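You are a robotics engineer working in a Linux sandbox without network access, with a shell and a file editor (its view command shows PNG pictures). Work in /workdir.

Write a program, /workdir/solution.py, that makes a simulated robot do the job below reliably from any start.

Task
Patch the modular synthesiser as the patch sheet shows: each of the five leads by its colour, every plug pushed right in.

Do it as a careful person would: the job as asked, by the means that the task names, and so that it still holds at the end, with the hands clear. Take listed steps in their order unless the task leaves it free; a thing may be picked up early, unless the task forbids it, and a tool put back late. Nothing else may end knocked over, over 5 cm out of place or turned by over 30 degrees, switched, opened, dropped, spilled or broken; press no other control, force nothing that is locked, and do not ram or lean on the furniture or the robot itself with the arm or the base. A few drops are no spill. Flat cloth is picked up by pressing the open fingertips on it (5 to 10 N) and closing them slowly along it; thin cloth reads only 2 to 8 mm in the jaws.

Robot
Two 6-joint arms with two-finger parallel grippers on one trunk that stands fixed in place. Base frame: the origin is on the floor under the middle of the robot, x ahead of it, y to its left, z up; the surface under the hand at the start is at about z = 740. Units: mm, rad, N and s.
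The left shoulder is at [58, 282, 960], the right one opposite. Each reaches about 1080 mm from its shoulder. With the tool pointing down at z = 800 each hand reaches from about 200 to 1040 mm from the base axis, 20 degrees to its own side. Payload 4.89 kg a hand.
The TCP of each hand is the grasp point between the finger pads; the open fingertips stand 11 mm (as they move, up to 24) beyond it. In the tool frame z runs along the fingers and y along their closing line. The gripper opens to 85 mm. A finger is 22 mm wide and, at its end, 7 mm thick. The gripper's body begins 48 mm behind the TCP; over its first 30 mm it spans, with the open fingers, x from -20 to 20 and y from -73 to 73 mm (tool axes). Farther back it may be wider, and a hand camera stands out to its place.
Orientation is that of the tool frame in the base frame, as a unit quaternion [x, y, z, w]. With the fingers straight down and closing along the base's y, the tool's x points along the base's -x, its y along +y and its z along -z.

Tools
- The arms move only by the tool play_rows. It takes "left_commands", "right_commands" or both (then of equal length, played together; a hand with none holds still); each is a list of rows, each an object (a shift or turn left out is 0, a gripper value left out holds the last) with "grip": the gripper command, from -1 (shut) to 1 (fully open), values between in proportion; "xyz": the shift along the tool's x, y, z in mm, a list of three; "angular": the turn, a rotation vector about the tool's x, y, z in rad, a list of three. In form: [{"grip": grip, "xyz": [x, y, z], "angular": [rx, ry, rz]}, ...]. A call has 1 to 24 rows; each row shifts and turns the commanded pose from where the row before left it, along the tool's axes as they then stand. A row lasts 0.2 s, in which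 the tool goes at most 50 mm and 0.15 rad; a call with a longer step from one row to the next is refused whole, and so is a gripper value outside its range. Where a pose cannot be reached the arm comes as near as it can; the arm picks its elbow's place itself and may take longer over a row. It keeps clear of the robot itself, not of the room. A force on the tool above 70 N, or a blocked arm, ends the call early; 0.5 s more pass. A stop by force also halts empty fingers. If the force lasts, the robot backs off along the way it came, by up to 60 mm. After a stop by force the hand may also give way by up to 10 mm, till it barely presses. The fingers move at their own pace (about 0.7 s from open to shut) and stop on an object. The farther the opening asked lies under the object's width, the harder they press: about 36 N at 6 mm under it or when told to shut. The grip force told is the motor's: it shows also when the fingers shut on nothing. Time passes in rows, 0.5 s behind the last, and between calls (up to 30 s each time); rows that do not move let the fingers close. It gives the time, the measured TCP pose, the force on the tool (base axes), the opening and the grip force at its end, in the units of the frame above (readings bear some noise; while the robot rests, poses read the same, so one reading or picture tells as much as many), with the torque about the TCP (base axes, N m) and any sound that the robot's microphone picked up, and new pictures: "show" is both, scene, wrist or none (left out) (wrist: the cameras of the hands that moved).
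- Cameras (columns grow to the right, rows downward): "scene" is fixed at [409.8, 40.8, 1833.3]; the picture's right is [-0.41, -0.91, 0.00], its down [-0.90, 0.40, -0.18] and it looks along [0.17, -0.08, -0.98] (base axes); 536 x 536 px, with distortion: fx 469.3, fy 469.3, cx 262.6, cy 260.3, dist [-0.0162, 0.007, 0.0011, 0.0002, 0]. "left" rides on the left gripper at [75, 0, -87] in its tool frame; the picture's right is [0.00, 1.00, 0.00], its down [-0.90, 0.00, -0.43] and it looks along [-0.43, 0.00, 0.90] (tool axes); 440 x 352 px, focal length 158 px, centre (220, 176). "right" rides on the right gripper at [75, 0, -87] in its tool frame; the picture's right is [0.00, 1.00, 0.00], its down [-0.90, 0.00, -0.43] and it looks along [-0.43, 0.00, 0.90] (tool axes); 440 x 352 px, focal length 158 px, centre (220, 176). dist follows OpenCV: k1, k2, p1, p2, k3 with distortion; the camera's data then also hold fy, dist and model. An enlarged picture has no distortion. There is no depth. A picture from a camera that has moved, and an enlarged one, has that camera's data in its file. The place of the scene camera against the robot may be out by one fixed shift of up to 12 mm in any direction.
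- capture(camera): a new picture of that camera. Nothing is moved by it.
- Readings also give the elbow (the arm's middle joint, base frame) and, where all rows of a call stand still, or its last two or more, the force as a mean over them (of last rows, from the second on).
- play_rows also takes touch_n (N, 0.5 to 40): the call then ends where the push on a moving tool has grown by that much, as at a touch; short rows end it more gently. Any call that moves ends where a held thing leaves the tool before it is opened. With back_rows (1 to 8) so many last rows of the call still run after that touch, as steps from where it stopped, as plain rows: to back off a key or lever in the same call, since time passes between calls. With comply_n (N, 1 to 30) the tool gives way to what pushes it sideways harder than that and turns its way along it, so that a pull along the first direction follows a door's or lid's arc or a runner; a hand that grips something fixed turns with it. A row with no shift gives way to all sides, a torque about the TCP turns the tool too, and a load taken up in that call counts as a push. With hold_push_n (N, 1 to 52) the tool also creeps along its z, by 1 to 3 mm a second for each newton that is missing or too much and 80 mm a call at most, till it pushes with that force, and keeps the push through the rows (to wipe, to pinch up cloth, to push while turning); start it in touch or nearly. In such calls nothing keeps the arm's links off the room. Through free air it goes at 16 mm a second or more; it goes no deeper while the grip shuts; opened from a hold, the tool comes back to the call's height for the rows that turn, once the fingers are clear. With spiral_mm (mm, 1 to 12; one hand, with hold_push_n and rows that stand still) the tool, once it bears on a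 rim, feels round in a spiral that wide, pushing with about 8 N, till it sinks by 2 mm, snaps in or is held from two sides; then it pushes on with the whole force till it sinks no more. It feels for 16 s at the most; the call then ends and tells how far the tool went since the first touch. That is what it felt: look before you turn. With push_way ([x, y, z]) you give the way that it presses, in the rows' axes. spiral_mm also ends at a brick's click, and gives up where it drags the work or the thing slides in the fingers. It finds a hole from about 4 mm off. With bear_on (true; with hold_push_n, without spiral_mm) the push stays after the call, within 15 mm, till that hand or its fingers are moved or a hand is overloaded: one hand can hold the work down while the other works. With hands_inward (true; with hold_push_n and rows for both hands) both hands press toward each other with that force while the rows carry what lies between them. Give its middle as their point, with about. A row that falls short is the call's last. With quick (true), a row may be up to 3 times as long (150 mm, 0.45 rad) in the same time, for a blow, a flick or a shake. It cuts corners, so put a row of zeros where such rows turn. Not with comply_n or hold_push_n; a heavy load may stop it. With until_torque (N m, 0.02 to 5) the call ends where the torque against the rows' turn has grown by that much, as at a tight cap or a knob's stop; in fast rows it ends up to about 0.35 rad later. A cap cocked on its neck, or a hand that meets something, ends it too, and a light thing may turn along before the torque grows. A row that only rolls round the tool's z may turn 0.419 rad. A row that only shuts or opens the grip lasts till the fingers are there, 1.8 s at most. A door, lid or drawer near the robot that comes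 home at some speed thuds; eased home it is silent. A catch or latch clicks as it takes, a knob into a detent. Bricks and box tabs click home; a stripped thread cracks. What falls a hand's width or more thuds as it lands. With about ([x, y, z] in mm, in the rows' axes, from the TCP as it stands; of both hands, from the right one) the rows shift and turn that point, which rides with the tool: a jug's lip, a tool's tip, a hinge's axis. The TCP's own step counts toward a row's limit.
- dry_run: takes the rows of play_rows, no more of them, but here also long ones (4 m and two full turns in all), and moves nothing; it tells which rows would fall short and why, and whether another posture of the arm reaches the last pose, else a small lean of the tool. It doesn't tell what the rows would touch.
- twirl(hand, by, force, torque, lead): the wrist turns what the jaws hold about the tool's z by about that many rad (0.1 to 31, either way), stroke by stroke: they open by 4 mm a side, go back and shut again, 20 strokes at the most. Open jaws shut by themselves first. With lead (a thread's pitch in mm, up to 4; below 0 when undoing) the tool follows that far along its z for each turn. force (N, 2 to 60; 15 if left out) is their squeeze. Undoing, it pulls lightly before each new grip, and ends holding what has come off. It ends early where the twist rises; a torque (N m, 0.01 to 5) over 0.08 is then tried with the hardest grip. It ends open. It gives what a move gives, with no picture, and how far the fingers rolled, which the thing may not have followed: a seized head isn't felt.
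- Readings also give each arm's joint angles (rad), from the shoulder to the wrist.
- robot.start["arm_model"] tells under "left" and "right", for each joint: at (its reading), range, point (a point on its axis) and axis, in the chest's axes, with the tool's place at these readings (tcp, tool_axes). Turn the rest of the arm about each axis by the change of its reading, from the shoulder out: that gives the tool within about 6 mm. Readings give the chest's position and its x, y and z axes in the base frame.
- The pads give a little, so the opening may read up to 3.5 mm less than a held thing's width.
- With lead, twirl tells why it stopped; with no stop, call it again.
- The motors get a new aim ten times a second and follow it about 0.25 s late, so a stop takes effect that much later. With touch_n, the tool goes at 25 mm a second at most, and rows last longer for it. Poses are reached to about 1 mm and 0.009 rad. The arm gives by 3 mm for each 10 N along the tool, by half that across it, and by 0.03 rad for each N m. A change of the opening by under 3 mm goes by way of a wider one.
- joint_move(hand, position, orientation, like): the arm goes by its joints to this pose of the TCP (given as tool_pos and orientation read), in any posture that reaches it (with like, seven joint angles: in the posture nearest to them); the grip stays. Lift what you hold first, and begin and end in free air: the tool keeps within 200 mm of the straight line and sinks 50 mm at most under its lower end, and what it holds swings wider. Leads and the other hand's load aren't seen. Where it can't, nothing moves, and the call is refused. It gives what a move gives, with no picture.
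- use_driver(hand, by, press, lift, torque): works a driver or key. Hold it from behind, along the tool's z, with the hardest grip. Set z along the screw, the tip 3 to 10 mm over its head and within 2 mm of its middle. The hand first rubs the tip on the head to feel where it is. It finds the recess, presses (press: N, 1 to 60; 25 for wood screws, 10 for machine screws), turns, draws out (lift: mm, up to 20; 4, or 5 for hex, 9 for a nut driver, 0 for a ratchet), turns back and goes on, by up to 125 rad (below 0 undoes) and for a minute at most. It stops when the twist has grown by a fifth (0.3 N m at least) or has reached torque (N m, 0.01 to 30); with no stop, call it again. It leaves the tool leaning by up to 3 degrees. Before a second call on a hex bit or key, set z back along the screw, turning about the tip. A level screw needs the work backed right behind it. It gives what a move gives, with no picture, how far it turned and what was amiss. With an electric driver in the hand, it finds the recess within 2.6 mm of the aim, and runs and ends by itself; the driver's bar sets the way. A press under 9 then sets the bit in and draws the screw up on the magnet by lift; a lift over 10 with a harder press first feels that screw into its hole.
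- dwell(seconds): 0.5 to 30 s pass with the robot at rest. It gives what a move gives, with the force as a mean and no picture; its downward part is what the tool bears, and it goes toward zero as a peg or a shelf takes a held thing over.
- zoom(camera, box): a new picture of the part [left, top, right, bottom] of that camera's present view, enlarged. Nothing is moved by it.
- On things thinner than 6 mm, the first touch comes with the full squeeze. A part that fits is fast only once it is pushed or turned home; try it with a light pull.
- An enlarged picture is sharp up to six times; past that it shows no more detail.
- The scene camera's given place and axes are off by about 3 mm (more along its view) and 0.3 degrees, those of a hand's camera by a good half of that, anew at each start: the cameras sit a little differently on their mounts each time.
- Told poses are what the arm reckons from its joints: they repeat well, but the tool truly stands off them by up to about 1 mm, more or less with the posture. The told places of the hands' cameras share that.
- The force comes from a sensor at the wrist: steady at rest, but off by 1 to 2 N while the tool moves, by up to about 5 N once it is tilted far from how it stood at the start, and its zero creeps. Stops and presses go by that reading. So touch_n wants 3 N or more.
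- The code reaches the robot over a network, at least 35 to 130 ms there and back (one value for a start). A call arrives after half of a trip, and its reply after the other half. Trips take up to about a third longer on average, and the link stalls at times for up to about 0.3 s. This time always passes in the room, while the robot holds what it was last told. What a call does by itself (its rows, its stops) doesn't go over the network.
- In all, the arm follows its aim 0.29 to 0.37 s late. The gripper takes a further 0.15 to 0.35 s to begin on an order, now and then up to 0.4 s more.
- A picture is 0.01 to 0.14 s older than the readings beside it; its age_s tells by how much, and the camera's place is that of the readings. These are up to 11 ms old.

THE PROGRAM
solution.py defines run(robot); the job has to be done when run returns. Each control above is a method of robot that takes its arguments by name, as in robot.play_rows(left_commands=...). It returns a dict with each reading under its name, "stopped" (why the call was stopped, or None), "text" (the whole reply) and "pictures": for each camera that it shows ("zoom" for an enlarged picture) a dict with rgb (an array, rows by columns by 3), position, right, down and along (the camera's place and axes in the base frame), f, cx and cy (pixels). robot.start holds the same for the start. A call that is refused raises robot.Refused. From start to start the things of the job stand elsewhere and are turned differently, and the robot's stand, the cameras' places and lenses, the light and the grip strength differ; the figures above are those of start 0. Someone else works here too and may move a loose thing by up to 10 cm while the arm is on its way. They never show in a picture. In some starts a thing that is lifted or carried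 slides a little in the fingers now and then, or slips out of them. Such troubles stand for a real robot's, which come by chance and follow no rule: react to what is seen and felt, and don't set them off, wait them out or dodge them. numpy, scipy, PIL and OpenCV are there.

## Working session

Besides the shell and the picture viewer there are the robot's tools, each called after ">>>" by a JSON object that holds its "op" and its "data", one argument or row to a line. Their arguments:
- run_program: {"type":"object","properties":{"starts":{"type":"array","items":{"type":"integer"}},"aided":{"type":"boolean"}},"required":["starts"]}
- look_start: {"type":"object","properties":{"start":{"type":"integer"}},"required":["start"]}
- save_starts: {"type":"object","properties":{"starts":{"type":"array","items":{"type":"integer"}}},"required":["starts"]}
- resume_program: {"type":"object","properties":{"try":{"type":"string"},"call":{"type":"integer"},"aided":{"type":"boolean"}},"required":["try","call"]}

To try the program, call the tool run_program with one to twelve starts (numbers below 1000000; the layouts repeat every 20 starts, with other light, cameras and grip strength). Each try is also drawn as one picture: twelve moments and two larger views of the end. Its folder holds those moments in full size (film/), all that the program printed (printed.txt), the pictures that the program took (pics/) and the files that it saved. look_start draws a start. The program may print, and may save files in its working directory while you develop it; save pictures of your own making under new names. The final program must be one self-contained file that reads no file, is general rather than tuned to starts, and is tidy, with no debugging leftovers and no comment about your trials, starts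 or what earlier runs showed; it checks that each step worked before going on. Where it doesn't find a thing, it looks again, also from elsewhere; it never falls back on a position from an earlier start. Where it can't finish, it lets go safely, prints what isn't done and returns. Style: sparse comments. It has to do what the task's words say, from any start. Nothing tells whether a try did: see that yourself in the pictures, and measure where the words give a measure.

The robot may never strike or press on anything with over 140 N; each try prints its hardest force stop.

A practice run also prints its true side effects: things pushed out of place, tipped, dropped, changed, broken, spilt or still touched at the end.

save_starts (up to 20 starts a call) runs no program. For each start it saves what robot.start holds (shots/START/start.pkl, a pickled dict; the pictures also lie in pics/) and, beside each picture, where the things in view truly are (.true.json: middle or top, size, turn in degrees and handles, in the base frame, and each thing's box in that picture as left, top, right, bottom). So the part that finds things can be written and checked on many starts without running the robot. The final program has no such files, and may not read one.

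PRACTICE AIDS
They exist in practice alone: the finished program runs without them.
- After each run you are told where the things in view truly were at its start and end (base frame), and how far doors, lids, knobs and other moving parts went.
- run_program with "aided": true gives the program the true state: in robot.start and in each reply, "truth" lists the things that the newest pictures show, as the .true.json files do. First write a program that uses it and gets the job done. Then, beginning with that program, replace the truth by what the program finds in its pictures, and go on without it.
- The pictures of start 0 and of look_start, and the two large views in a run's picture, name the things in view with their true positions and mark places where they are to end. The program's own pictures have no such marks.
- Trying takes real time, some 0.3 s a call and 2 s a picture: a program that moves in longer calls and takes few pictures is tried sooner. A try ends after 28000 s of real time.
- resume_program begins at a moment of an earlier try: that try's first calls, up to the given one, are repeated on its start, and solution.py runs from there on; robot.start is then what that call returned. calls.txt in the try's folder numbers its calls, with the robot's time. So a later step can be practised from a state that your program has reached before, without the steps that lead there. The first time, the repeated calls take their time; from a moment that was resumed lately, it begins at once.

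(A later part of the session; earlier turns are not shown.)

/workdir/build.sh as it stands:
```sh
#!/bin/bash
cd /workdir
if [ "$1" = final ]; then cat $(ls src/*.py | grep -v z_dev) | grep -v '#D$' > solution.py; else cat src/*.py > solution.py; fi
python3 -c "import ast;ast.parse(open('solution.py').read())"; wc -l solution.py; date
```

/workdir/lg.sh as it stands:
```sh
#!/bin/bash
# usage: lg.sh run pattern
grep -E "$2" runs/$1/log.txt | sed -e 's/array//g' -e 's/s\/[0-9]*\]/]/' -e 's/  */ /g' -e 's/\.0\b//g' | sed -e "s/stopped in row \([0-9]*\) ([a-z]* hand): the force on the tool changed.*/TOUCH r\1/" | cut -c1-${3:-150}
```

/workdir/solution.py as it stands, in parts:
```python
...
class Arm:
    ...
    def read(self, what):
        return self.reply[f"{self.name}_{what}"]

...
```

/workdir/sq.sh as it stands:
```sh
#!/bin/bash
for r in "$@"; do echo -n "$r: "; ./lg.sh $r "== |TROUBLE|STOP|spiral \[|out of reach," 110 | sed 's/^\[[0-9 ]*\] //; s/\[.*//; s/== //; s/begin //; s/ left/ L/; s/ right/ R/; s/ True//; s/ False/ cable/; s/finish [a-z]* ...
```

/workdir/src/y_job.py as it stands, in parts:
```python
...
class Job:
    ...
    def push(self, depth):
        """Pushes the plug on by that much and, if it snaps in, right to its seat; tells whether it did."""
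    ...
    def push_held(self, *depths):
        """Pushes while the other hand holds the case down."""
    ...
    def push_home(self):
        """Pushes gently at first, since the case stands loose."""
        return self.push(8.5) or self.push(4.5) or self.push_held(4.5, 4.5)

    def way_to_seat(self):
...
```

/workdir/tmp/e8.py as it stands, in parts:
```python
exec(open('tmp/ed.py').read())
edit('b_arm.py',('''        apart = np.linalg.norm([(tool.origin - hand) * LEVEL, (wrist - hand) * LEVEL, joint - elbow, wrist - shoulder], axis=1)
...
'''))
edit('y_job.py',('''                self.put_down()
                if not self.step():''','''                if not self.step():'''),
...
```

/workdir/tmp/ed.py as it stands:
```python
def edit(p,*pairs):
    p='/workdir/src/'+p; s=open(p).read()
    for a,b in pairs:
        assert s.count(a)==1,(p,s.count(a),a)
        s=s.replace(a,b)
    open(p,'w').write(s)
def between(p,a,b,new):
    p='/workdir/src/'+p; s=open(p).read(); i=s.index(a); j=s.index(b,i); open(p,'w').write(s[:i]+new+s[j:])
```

>>> {"op": "run_program", "data": {
  "starts": [1205,1813,85,88,89,97],
  "aided": true
}}

```text
start 1205: the program ran to its end; ended at 674 s after 445 calls; force stops 0; side effects: none; picture: runs/029_start1205/film.png
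truly, at the start (base frame, mm): yellow patch lead middle [643.0, -167.0, 744.0]; green patch lead middle [763.0, 480.0, 742.0]; green patch plug middle [869.0, 441.0, 745.0], turned 60.0 degrees; green patch plug middle [851.0, 408.0, 745.0], turned 60.0 degrees; blue patch lead middle [746.0, -270.0, 742.0]; red patch lead middle [745.0, 279.0, 742.0]; red patch plug middle [833.0, 351.0, 745.0], turned 120.0 degrees; red patch plug middle [852.0, 318.0, 745.0], turned 120.0 degrees; white patch lead middle [589.0, -179.0, 743.0]; white patch plug middle [692.0, -229.0, 745.0], turned 57.0 degrees; white patch plug middle [670.0, -257.0, 745.0], turned 58.0 degrees; modular synthesiser middle [745.0, 71.0, 812.0], turned -91.0 degrees
truly, at the end (base frame, mm): yellow patch lead middle [585.0, 214.0, 765.0]; yellow patch plug middle [691.0, 180.0, 782.0], turned 88.0 degrees; yellow patch plug middle [693.0, 241.0, 782.0], turned -92.0 degrees; green patch lead middle [583.0, 167.0, 759.0]; green patch plug middle [692.0, 211.0, 782.0], turned 89.0 degrees; green patch plug middle [689.0, 120.0, 782.0], turned 88.0 degrees; blue patch lead middle [586.0, 73.0, 770.0]; blue patch plug middle [685.0, -2.0, 782.0], turned -92.0 degrees; blue patch plug middle [690.0, 150.0, 782.0], turned 88.0 degrees; red patch lead middle [583.0, 64.0, 761.0]; red patch plug middle [688.0, 89.0, 782.0], turned -92.0 degrees; red patch plug middle [687.0, 59.0, 782.0], turned -92.0 degrees; white patch lead middle [578.0, 1.0, 769.0]; white patch plug middle [684.0, -33.0, 782.0], turned -91.0 degrees; white patch plug middle [686.0, 28.0, 782.0], turned 88.0 degrees
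All five leads are patched.

start 1813: the program ran to its end; ended at 670 s after 444 calls; force stops 0; side effects: none; picture: runs/029_start1813/film.png
truly, at the start (base frame, mm): yellow patch lead middle [507.0, -143.0, 742.0]; yellow patch plug middle [621.0, -137.0, 745.0], turned 84.0 degrees; yellow patch plug middle [616.0, -174.0, 745.0], turned 84.0 degrees; green patch lead middle [501.0, 367.0, 742.0]; green patch plug middle [579.0, 449.0, 745.0], turned 127.0 degrees; green patch plug middle [602.0, 418.0, 745.0], turned 127.0 degrees; blue patch lead middle [453.0, -358.0, 742.0]; blue patch plug middle [554.0, -304.0, 745.0], turned 109.0 degrees; blue patch plug middle [566.0, -340.0, 745.0], turned 109.0 degrees; red patch lead middle [655.0, 368.0, 742.0]; white patch lead middle [550.0, -261.0, 742.0]; white patch plug middle [654.0, -214.0, 745.0], turned 105.0 degrees; white patch plug middle [663.0, -251.0, 745.0], turned 105.0 degrees; modular synthesiser middle [640.0, 82.0, 812.0], turned -91.0 degrees
truly, at the end (base frame, mm): yellow patch lead middle [475.0, 223.0, 767.0]; yellow patch plug middle [582.0, 250.0, 782.0], turned 89.0 degrees; yellow patch plug middle [582.0, 189.0, 782.0], turned -91.0 degrees; green patch lead middle [483.0, 158.0, 772.0]; green patch plug middle [581.0, 128.0, 782.0], turned 89.0 degrees; green patch plug middle [582.0, 220.0, 782.0], turned -91.0 degrees; blue patch lead middle [475.0, 90.0, 772.0]; blue patch plug middle [581.0, 159.0, 782.0], turned 89.0 degrees; blue patch plug middle [580.0, 7.0, 782.0], turned 89.0 degrees; red patch lead middle [478.0, 88.0, 768.0]; white patch lead middle [471.0, 10.0, 761.0]; white patch plug middle [580.0, -24.0, 782.0], turned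 89.0 degrees; red mixer knob middle [490.0, 615.0, 749.0], turned -156.0 degrees; blue mixer knob middle [490.0, 562.0, 749.0], turned -147.0 degrees; walnut side panel middle [575.0, 667.0, 767.0], turned -89.0 degrees; yellow mixer knob middle [545.0, 615.0, 749.0], turned -41.0 degrees
All five leads are patched.

start 85: the program ran to its end; ended at 686 s after 459 calls; force stops 0; side effects: none; picture: runs/029_start85/film.png
truly, at the start (base frame, mm): yellow patch lead middle [643.0, -167.0, 744.0]; yellow patch plug middle [755.0, -147.0, 745.0], turned 90.0 degrees; yellow patch plug middle [755.0, -185.0, 745.0], turned 90.0 degrees; green patch lead middle [763.0, 480.0, 742.0]; green patch plug middle [869.0, 441.0, 745.0], turned 60.0 degrees; green patch plug middle [851.0, 408.0, 745.0], turned 60.0 degrees; blue patch lead middle [746.0, -270.0, 742.0]; blue patch plug middle [845.0, -212.0, 745.0], turned 107.0 degrees; blue patch plug middle [856.0, -248.0, 745.0], turned 107.0 degrees; red patch lead middle [745.0, 279.0, 742.0]; red patch plug middle [833.0, 351.0, 745.0], turned 120.0 degrees; red patch plug middle [852.0, 318.0, 745.0], turned 120.0 degrees; white patch lead middle [589.0, -179.0, 743.0]; white patch plug middle [692.0, -229.0, 745.0], turned 57.0 degrees; white patch plug middle [670.0, -257.0, 745.0], turned 58.0 degrees; red mixer knob middle [645.0, 562.0, 749.0], turned -112.0 degrees
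truly, at the end (base frame, mm): yellow patch lead middle [585.0, 214.0, 766.0]; yellow patch plug middle [691.0, 181.0, 782.0], turned 87.0 degrees; yellow patch plug middle [693.0, 241.0, 782.0], turned -92.0 degrees; green patch lead middle [583.0, 167.0, 759.0]; green patch plug middle [692.0, 211.0, 782.0], turned 88.0 degrees; green patch plug middle [689.0, 119.0, 782.0], turned 88.0 degrees; blue patch lead middle [587.0, 71.0, 770.0]; blue patch plug middle [685.0, -2.0, 782.0], turned -92.0 degrees; blue patch plug middle [690.0, 150.0, 782.0], turned 88.0 degrees; red patch lead middle [579.0, 72.0, 767.0]; red patch plug middle [687.0, 59.0, 782.0], turned 88.0 degrees; red patch plug middle [688.0, 89.0, 782.0], turned -92.0 degrees; white patch lead middle [578.0, 1.0, 768.0]; white patch plug middle [684.0, -33.0, 782.0], turned -91.0 degrees; white patch plug middle [686.0, 28.0, 782.0], turned 88.0 degrees
All five leads are patched.

start 88: the program ran to its end; ended at 710 s after 467 calls; force stops 0; side effects: none; picture: runs/029_start88/film.png
truly, at the start (base frame, mm): yellow patch lead middle [600.0, -201.0, 742.0]; yellow patch plug middle [714.0, -197.0, 745.0], turned 82.0 degrees; yellow patch plug middle [709.0, -235.0, 745.0], turned 82.0 degrees; green patch lead middle [673.0, 433.0, 742.0]; green patch plug middle [777.0, 387.0, 745.0], turned 57.0 degrees; green patch plug middle [756.0, 355.0, 745.0], turned 57.0 degrees; blue patch lead middle [552.0, -402.0, 742.0]; blue patch plug middle [651.0, -345.0, 745.0], turned 110.0 degrees; blue patch plug middle [664.0, -381.0, 745.0], turned 110.0 degrees; red patch lead middle [590.0, 260.0, 742.0]; red patch plug middle [697.0, 299.0, 745.0], turned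 100.0 degrees; red patch plug middle [704.0, 261.0, 745.0], turned 100.0 degrees; white patch lead middle [689.0, -299.0, 742.0]; white patch plug middle [800.0, -274.0, 745.0], turned 93.0 degrees; white patch plug middle [802.0, -312.0, 745.0], turned 93.0 degrees; modular synthesiser middle [705.0, 23.0, 812.0], turned -91.0 degrees
truly, at the end (base frame, mm): yellow patch lead middle [541.0, 161.0, 768.0]; yellow patch plug middle [649.0, 192.0, 782.0], turned 88.0 degrees; yellow patch plug middle [648.0, 131.0, 782.0], turned -91.0 degrees; green patch lead middle [539.0, 116.0, 760.0]; green patch plug middle [648.0, 162.0, 782.0], turned 89.0 degrees; green patch plug middle [646.0, 70.0, 782.0], turned 89.0 degrees; blue patch lead middle [540.0, 29.0, 765.0]; blue patch plug middle [647.0, 101.0, 782.0], turned 89.0 degrees; blue patch plug middle [644.0, -52.0, 782.0], turned 89.0 degrees; red patch lead middle [536.0, 22.0, 761.0]; red patch plug middle [646.0, 40.0, 782.0], turned 89.0 degrees; red patch plug middle [645.0, 9.0, 782.0], turned 89.0 degrees; white patch lead middle [537.0, -50.0, 767.0]; white patch plug middle [643.0, -82.0, 782.0], turned -91.0 degrees; white patch plug middle [644.0, -21.0, 782.0], turned 89.0 degrees; red mixer knob middle [540.0, 565.0, 749.0], turned -156.0 degrees
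All five leads are patched.

start 89: the program ran to its end; ended at 708 s after 458 calls; force stops 0; side effects: none; picture: runs/029_start89/film.png
truly, at the start (base frame, mm): yellow patch lead middle [570.0, -215.0, 742.0]; yellow patch plug middle [657.0, -141.0, 745.0], turned 121.0 degrees; yellow patch plug middle [676.0, -173.0, 745.0], turned 121.0 degrees; green patch lead middle [726.0, 420.0, 742.0]; green patch plug middle [839.0, 429.0, 745.0], turned 85.0 degrees; green patch plug middle [836.0, 391.0, 745.0], turned 85.0 degrees; blue patch lead middle [646.0, -358.0, 742.0]; blue patch plug middle [756.0, -325.0, 745.0], turned 97.0 degrees; blue patch plug middle [760.0, -363.0, 745.0], turned 97.0 degrees; red patch lead middle [772.0, 273.0, 742.0]; red patch plug middle [857.0, 348.0, 745.0], turned 121.0 degrees; white patch lead middle [698.0, -287.0, 742.0]; white patch plug middle [792.0, -222.0, 745.0], turned 115.0 degrees; white patch plug middle [808.0, -257.0, 745.0], turned 115.0 degrees; modular synthesiser middle [778.0, 79.0, 812.0], turned -91.0 degrees
truly, at the end (base frame, mm): yellow patch lead middle [617.0, 217.0, 761.0]; yellow patch plug middle [727.0, 249.0, 782.0], turned 89.0 degrees; yellow patch plug middle [726.0, 188.0, 782.0], turned 89.0 degrees; green patch lead middle [617.0, 174.0, 760.0]; green patch plug middle [726.0, 218.0, 782.0], turned 89.0 degrees; green patch plug middle [724.0, 127.0, 782.0], turned 89.0 degrees; blue patch lead middle [619.0, 85.0, 762.0]; blue patch plug middle [725.0, 157.0, 782.0], turned 89.0 degrees; blue patch plug middle [722.0, 5.0, 782.0], turned 89.0 degrees; red patch lead middle [617.0, 64.0, 760.0]; red patch plug middle [724.0, 96.0, 782.0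], turned 89.0 degrees; white patch lead middle [612.0, 8.0, 762.0]
All five leads are patched.

start 97: the program ran to its end; ended at 587 s after 424 calls; force stops 0; side effects: none; picture: runs/029_start97/film.png
truly, at the start (base frame, mm): yellow patch lead middle [759.0, -284.0, 742.0]; yellow patch plug middle [872.0, -267.0, 745.0], turned 89.0 degrees; yellow patch plug middle [871.0, -305.0, 745.0], turned 89.0 degrees; green patch lead middle [779.0, 368.0, 742.0]; green patch plug middle [890.0, 344.0, 745.0], turned 68.0 degrees; green patch plug middle [876.0, 308.0, 745.0], turned 68.0 degrees; blue patch lead middle [612.0, -446.0, 742.0]; blue patch plug middle [722.0, -418.0, 745.0], turned 95.0 degrees; blue patch plug middle [725.0, -455.0, 745.0], turned 95.0 degrees; red patch lead middle [594.0, 212.0, 742.0]; red patch plug middle [701.0, 252.0, 745.0], turned 101.0 degrees; red patch plug middle [708.0, 215.0, 745.0], turned 101.0 degrees; white patch lead middle [692.0, -346.0, 742.0]; white patch plug middle [805.0, -327.0, 745.0], turned 90.0 degrees; white patch plug middle [804.0, -365.0, 745.0], turned 90.0 degrees
truly, at the end (base frame, mm): yellow patch lead middle [591.0, 128.0, 768.0]; yellow patch plug middle [697.0, 89.0, 782.0], turned -93.0 degrees; yellow patch plug middle [701.0, 150.0, 782.0], turned 87.0 degrees; green patch lead middle [588.0, 78.0, 759.0]; green patch plug middle [699.0, 120.0, 782.0], turned 87.0 degrees; green patch plug middle [693.0, 29.0, 782.0], turned 86.0 degrees; blue patch lead middle [584.0, -9.0, 771.0]; blue patch plug middle [695.0, 59.0, 782.0], turned 86.0 degrees; blue patch plug middle [685.0, -93.0, 782.0], turned 86.0 degrees; red patch lead middle [582.0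, -16.0, 765.0]; red patch plug middle [689.0, -32.0, 782.0], turned 86.0 degrees; red patch plug middle [691.0, -2.0, 782.0], turned -94.0 degrees; white patch lead middle [579.0, -86.0, 767.0]; white patch plug middle [683.0, -124.0, 782.0], turned -93.0 degrees; white patch plug middle [687.0, -63.0, 782.0], turned 86.0 degrees
All five leads are patched.
```

```bash
cd /workdir && for r in runs/029_*; do ./sq.sh ${r#runs/}; grep -h "inspect {" $r/log.txt | cut -c1-150; done; cat runs/029_*/log.txt | grep "past \|push [0-9]" | python3 -c "
import sys,re,numpy as np
R=[]
for l in sys.stdin:
    m=re.search(r'(?:push|past) ([\d.]+) \[\s*(\S+)\s+(\S+)\s+(\S+)\s*\] \[\s*(\S+)\s+(\S+)\s+(\S+?)\s*\](.*)',l)
    if m: R.append([float(x) for x in m.groups()[:7]]+['snap' in m.group(8)])
R=np.array(R); print(len(R))
adv=np.r_[0,np.diff(R[:,1])]
for d in sorted(set(R[:,0])):
    k=R[:,0]==d; r=R[k]
    print(d,len(r),'x',np.percentile(r[:,1],[0,5,25,50,75,95,100]).round(1),'F',np.percentile(r[:,4],[0,5,25,50,75,95,100]).round(1))
print(np.sort(adv[R[:,0]==1.5]).round(1))
"; grep -A14 "push again" runs/029_start89/log.txt | head -32 | cut -c1-170
```

```text
029_start1205: green L 8.3 |f1|red L cable -3.1 |red L 11.4 |f5|blue R 8.5 |f8|white R 5.3 |f9|yellow R 4 |f2|push again 6 0.9|push again 9 0.9|push again 5 0.9|push again 1 0.9|
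[374 560s/685] inspect {0: 0.8, 1: 0.5, 2: 0.7, 3: 0.8, 4: 0.6, 5: 0.4, 6: 0.4, 7: 0.4, 8: 0.3, 9: 0.3}
[430 664s/846] inspect {0: 0.5, 1: 0.2, 2: 0.5, 3: 0.5, 4: 0.3, 5: 0.6, 6: 0.4, 7: 0.5, 8: 0.5, 9: 0.4}
029_start1813: green L 8.4 |f1|red L 7.4 |f5|yellow L cable 0.4 |yellow L 5.5 |f0|white R 8.5 |f9|spiral |blue R 8.4 |f8|push again 1 0.9|push again 3 0.9|push again 9 0.9|push again 2 0.9|
[373 551s/664] inspect {0: -0.8, 1: -0.9, 2: -0.6, 3: -0.3, 4: -0.5, 5: -0.3, 6: -0.2, 7: -0.1, 8: 0.2, 9: -0.1}
[429 660s/835] inspect {0: -0.7, 1: -0.7, 2: -0.5, 3: -0.1, 4: -0.2, 5: 0.2, 6: 0.3, 7: 0.3, 8: 0.4, 9: 0.5}
029_start85: green L 8.3 |f1|red L cable -2.9 |red L 11.4 |f5|blue R 8.5 |f8|white R 5.3 |f9|yellow R 4 |f2|push again 8 0.9|push again 4 0.9|push again 3 0.9|push again 9 0.9|
[388 571s/715] inspect {0: -0.4, 1: -0.5, 2: -0.2, 3: 0.1, 4: 0.1, 5: -0.6, 6: -0.5, 7: -0.3, 8: -0.1, 9: -0.0}
[444 676s/912] inspect {0: -0.5, 1: -0.8, 2: -0.4, 3: -0.1, 4: 0.0, 5: -0.3, 6: -0.2, 7: 0.1, 8: 0.2, 9: 0.1}
029_start88: green L 8.3 |f1|red L cable 3.6 |red L 11.4 |f5|yellow L cable 0.3 |yellow L 5.5 |f0|white R 8.5 |spiral |f9|blue R 8.4 |f8|push again 7 0.9|push again 4 0.9|push again 2 0.9|push again 8 0.9|
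[396 591s/689] inspect {0: -0.6, 1: -0.8, 2: -0.6, 3: -0.4, 4: -0.7, 5: -0.1, 6: -0.1, 7: -0.2, 8: 0.2, 9: 0.1}
[452 700s/853] inspect {0: -0.6, 1: -0.7, 2: -0.5, 3: -0.4, 4: -0.4, 5: -0.1, 6: -0.1, 7: -0.1, 8: 0.2, 9: 0.0}
029_start89: green L 8.5 |f1|red L cable -6 |red L 11.4 |f5|blue R 8.5 |f8|white R 8.4 |f9|spiral |yellow L 7.1 |f0|push again 1 0.9|push again 4 0.9|push again 8 0.9|push again 6 0.9|
[387 590s/695] inspect {0: 0.8, 1: 0.7, 2: 1.2, 3: 1.4, 4: 1.5, 5: 1.3, 6: 1.4, 7: 1.9, 8: 2.1, 9: 2.2}
[443 697s/871] inspect {0: 0.4, 1: 0.5, 2: 0.8, 3: 1.1, 4: 1.2, 5: 1.6, 6: 1.8, 7: 2.3, 8: 2.3, 9: 2.5}
029_start97: green L 8.4 |f1|red L 7.3 |f5|white R 8.5 |spiral |f9|blue R 8.4 |f8|yellow R 5.3 |f2|push again 0 0.9|push again 7 0.9|push again 8 0.9|push again 2 0.9|
[353 472s/556] inspect {0: 0.6, 1: 0.6, 2: 0.6, 3: 0.9, 4: 1.0, 5: 0.8, 6: 0.7, 7: 1.1, 8: 1.1, 9: 1.1}
[409 577s/694] inspect {0: 0.7, 1: 0.8, 2: 0.7, 3: 1.1, 4: 1.2, 5: 0.5, 6: 0.4, 7: 0.7, 8: 0.9, 9: 0.8}
147
1.5 60 x [-2.6 -1.9 -0.9 -0.2  0.3  2.8  3.6] F [-21.1 -16.6 -13.2 -11.5 -10.7  -9.6  -8.5]
4.5 3 x [1.6 1.7 1.9 2.2 2.3 2.4 2.4] F [-8.5 -8.5 -8.4 -8.2 -8.  -7.8 -7.7]
6.4 24 x [-1.4 -1.4 -1.  -0.6 -0.4 -0.2  0.1] F [-18.5 -18.2 -16.6 -16.1 -15.5 -14.5 -13.8]
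8.5 60 x [-2.7 -2.1 -1.2 -0.6 -0.1  1.   1.7] F [-19.1 -16.1  -9.4  -8.3  -7.9  -6.9  -6.2]
[-0.1  0.   0.   0.   0.   0.   0.   0.   0.   0.   0.   0.   0.   0.
  0.   0.   0.   0.1  0.1  0.1  0.1  0.1  0.1  0.1  0.1  0.1  0.1  0.1
  0.1  0.1  0.1  0.1  0.1  0.1  0.2  0.3  0.3  0.3  0.3  0.3  0.3  0.4
  0.4  0.4  0.4  0.4  0.4  0.4  0.5  0.5  0.5  0.6  0.8  0.9  1.   1.1
  1.4  1.4  1.6  2.3]
[387 590s/695] == push again 1 0.9
[388 592s/696]   . l 5 [672.7 220.7 865.2] -1 F [ 0.8  0.  -0.6] gap 18.5    
[389 594s/696]   . l 3 [698.7 218.6 821.1] -1 F [ 0.9  0.1 -0.4] gap 18.5    
[390 595s/697]   . l 5 [708.7 218.3 804.1] -1 F [ 0.2  0.3 -0.4] gap 18.5 {'touch_n': 6}   
[391 597s/699]   . l 1 [708.8 218.2 804.2] -1 F [ 0.5 -0.3 -0.3] gap 9.9    
[392 601s/708]   . r 15 [ 727.2  -82.2 1010.7] 59 F [-1.3  0.9 -0.8] gap 0.0    
[393 602s/710]   . r 3 [790.   15.4 929.2] 59 F [-0.7  0.7 -0.7] gap 0.0    
[394 605s/715]   . r 11 [789.3  16.1 907.2] 58 F [-0.4  0.8  0.4] gap 0.0 {'touch_n': 4}  stopped in row 11 (right hand): the force on the tool changed by as much as was 
[395 607s/717]   . r 3 [789.1  15.9 907.1] 58 F [-3.   0.2 14.8] gap 0.0    
[396 608s/720]   . l 2 [709.5 217.9 804.1] -1 F [-16.8   1.2   1.1] gap 9.9    
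[396 608s/720] push 6.4 [ -0.4 136.7  41.5] [-16.8   1.2   1.1]  
[397 609s/722]   . l 1 [709.4 217.9 803.9] -1 F [-9.7  1.3  0. ] gap 9.9    
[398 614s/731]   . r 20 [ 261.  -598.7  977.8] -20 F [-0.3 -0.6  0.3] gap 0.0    
[399 615s/734]   . l 1 [709.4 218.  803.9] -1 F [0.6 0.3 0. ] gap 17.5    
[400 617s/735]   . l 3 [678.9 218.5 864.2] -1 F [ 0.7  0.5 -0.5] gap 17.5    
[400 617s/735] == push again 4 0.9
[401 618s/735]   . l 2 [670.7 128.4 864.9] -1 F [ 0.1  0.5 -0.8] gap 17.5    
[402 619s/736]   . l 3 [697.2 127.3 822.1] -2 F [ 0.4  0.2 -0.2] gap 17.5    
[403 621s/737]   . l 6 [706.3 126.7 803.5] -1 F [0.8 0.4 0.3] gap 17.5 {'touch_n': 6}   
[404 622s/739]   . l 1 [706.2 126.6 803.5] -1 F [ 0.6 -0.3  0.1] gap 9.9    
[405 626s/746]   . r 14 [ 725.4 -174.8 1013.2] 59 F [-1.   0.7 -0.4] gap 0.0    
[406 628s/749]   . r 4 [787.7 -74.8 928.7] 59 F [-0.7  0.4 -0.6] gap 0.0    
[407 631s/755]   . r 11 [787.2 -76.2 906.9] 59 F [-1.   0.6  0.1] gap 0.0 {'touch_n': 4}  stopped in row 11 (right hand): the force on the tool changed by as much as was 
[408 632s/757]   . r 3 [787.  -76.3 906.8] 59 F [-3.2  0.9 15.9] gap 0.0    
[409 633s/760]   . l 2 [706.6 126.5 803.6] -1 F [-16.3   1.5   1.8] gap 9.9    
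[409 633s/760] push 6.4 [-0.9 45.3 41.3] [-16.3   1.5   1.8]  
[410 634s/762]   . l 1 [706.6 126.5 803.5] -1 F [-13.2   1.7   1.7] gap 9.9    
[411 639s/772]   . r 19 [ 259.6 -599.   975.6] -20 F [-0.4 -0.6  0.4] gap 0.0    
[412 640s/775]   . l 1 [706.5 126.5 803.3] -1 F [ 0.2  0.1 -0.2] gap 17.5    
[413 642s/776]   . l 3 [676.2 127.2 863.6] -1 F [ 0.1  0.4 -0.7] gap 17.5    
[413 642s/776] == push again 8 0.9
[414 643s/777]   . l 3 [667.7   6.4 864.3] -1 F [ 0.3 -0.1 -0.2] gap 17.5    
```

```bash
cd /workdir && for p in 019 020 021 022 023 024 025 029; do echo -n "$p: $(cat runs/${p}_*/log.txt | grep -c touched) touched, $(cat runs/${p}_*/log.txt | grep -c 'spiral \[') spiral; "; done; echo; grep -h -B9 -A4 "spiral \[" runs/029_*/log.txt | grep -v keep | cut -c1-200
```

```text
019: 81 touched, 8 spiral; 020: 50 touched, 2 spiral; 021: 31 touched, 1 spiral; 022: 86 touched, 7 spiral; 023: 72 touched, 10 spiral; 024: 38 touched, 1 spiral; 025: 42 touched, 4 spiral; 029: 60 touched, 4 spiral; 
[296 436s/515]   . r 4 [519.5  -8.8 861.2] -1 F [-0.3 -0.3 -0.9] gap 9.9    
[297 436s/516] fit_panel [0.03 0.13 0.12 0.01] max 0.14 [[8, 9, 10, 11]]
[298 436s/516] inhand h1 [(array([ 2.6, -0.1, -0.4]), 0, 89)]
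[299 438s/520]   . r 5 [543.7 -23.3 804. ] -1 F [-0.1  0.4 -0.5] gap 9.9    
[300 441s/524]   . r 12 [556.8 -23.7 804.1] -1 F [ 1.2  0.1 -1.8] gap 9.9 {'touch_n': 7}  stopped in row 10 (right hand): the force on the tool changed by as much as was asked; the commanded pose now 
[300 441s/524] touched 9 7.3  
[301 446s/535]   . r 6 [560.8 -23.2 802.9] -1 F [-1.9 -1.   0.1] gap 9.9 {'hold_push_n': 10, 'spiral_mm': 5} snap stopped in row 6 (right hand): it sank and bears again, or is held from two sides; the
[301 446s/535] spiral [-3.6  0.7 -1.4]   snap
[302 447s/537]   . r 2 [563.  -23.5 802.6] 0 F [-19.1  -1.6   2.1] gap 9.9    
[302 447s/537] push 8.5 [  -1.8 -106.3   39.9] [-19.1  -1.6   2.1]   snap 
[303 448s/539]   . r 1 [564.4 -23.4 802.2] -1 F [-17.8  -3.    2. ] gap 9.9    
[303 448s/539] past 1.5 [  -0.4 -106.2   39.6] [-17.8  -3.    2. ]   snap  
--
[293 445s/511]   . r 4 [583.6  -4.5 861.2] -1 F [-2.1 -0.5 -0.6] gap 9.9    
[294 445s/511] fit_panel [ 1.5  -0.36  0.37 -0.09] max 0.31 [[7, 8, 9, 10]]
[295 445s/512] inhand h1 [(array([ 2.4, -0.2,  0.5]), 0, 90)]
[296 447s/515]   . r 5 [609.1 -21.  805.4] -1 F [-1.7 -0.3 -0.6] gap 9.9    
[297 449s/519]   . r 12 [621.8 -20.3 803.9] -2 F [ 0.2  0.5 -2.4] gap 9.9 {'touch_n': 7}  stopped in row 9 (right hand): the force on the tool changed by as much as was asked; the commanded pose now l
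[297 449s/519] touched 7 7.7  
[298 458s/537]   . r 6 [627.5 -22.2 803.4] -1 F [-2.5  0.4 -1.1] gap 9.9 {'hold_push_n': 10, 'spiral_mm': 5} snap stopped in row 6 (right hand): it sank and bears again, or is held from two sides; the
[298 458s/537] spiral [-2.1 -0.6 -1.1]   snap
[299 460s/539]   . r 2 [629.1 -21.7 803.2] -1 F [-18.9   0.7   1.3] gap 9.9    
[299 460s/539] push 8.5 [ -0.8 -45.7  40.4] [-18.9   0.7   1.3]   snap 
[300 460s/540]   . r 1 [630.  -21.4 803. ] -1 F [-21.1   0.3   1.1] gap 9.9    
[300 460s/540] past 1.5 [  0.  -45.4  40.1] [-21.1   0.3   1.1]   snap  
--
[307 470s/550]   . r 4 [658.9 -10.3 861.8] -2 F [ 0.3  0.9 -0.7] gap 9.6    
[308 470s/551] fit_panel [-0.6   0.49  0.03 -0.02] max 0.11 [[9, 10, 11]]
[309 470s/551] inhand h1 [(array([ 1.1, -0.3,  0.9]), 0, 94)]
[310 472s/554]   . r 5 [683.  -24.9 803.7] -1 F [ 0.1  0.9 -0.5] gap 9.6    
[311 474s/558]   . r 12 [689.9 -24.5 803.4] -1 F [ 0.1  0.7 -0.8] gap 9.6 {'touch_n': 7}  stopped in row 7 (right hand): the force on the tool changed by as much as was asked; the commanded pose now l
[311 474s/558] touched 9 13.1  
[312 480s/570]   . r 6 [702.7 -24.2 804.7] -2 F [-1.4  0.6 -0.7] gap 9.6 {'hold_push_n': 10, 'spiral_mm': 5} snap stopped in row 6 (right hand): it sank and bears again, or is held from two sides; the
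[312 480s/570] spiral [-1.1  0.4 -0.5]   snap
[313 481s/573]   . r 2 [705.8 -24.2 803.9] -2 F [-16.   -1.6   0.1] gap 9.6    
[313 481s/573] push 8.5 [   1.7 -106.4   40.4] [-16.   -1.6   0.1]   snap 
[314 482s/575]   . r 1 [706.9 -24.5 804.2] -2 F [-15.7  -2.3   0.5] gap 9.6    
[314 482s/575] past 1.5 [   2.8 -106.7   40.8] [-15.7  -2.3   0.5]   snap  
--
[184 243s/278]   . r 4 [628.6 -44.2 861.4] -3 F [-1.9  0.8  0.5] gap 10.0    
[185 243s/278] fit_panel [ 0.45 -0.07  0.43 -0.16] max 0.44 [[7, 8, 9, 10]]
[186 243s/279] inhand h1 [(array([ 2.5,  0. , -0.7]), 0, 90)]
[187 245s/281]   . r 5 [652.3 -61.1 804.2] -3 F [-2.1  1.   0.4] gap 10.0    
[188 247s/285]   . r 12 [665.3 -62.  804.6] -4 F [ 1.8  1.8 -0.6] gap 10.0 {'touch_n': 7}  stopped in row 9 (right hand): the force on the tool changed by as much as was asked; the commanded pose now 
[188 247s/285] touched 7 7.3  
[189 250s/289]   . r 6 [669.8 -61.7 804.8] -4 F [-2.6  1.1  0. ] gap 10.0 {'hold_push_n': 10, 'spiral_mm': 5} snap stopped in row 6 (right hand): it sank and bears again, or is held from two sides; th
[189 250s/289] spiral [-3.3 -0.   0.1]   snap
[190 251s/291]   . r 2 [671.9 -61.2 804.3] -3 F [-18.6   1.1   0.8] gap 9.6    
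[190 251s/291] push 8.5 [ -1.6 -45.1  41.2] [-18.6   1.1   0.8]   snap 
[191 252s/292]   . r 1 [674.1 -61.2 804.3] -4 F [-18.7   0.3   2.6] gap 9.6    
[191 252s/292] past 1.5 [  0.7 -45.1  41.3] [-18.7   0.3   2.6]   snap  
```

```bash
cd /workdir && python3 - <<'E'
exec(open('tmp/ed.py').read())
edit('y_job.py',
('''        return self.push(8.5) or self.push(4.5) or self.push_held(4.5, 4.5)
''','''        return self.push(4.5 if "snap" in self.arm.heard else 8.5) or self.push(4.5) or self.push_held(4.5, 4.5)
'''))
E
./build.sh final; awk 'length>120' solution.py; cp -r src old/src_030; cp solution.py old/solution_030.py; md5sum solution.py
```

```text
1258 solution.py
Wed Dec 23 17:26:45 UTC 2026
417bcac5189cadf706cc490ee2776a53  solution.py
```

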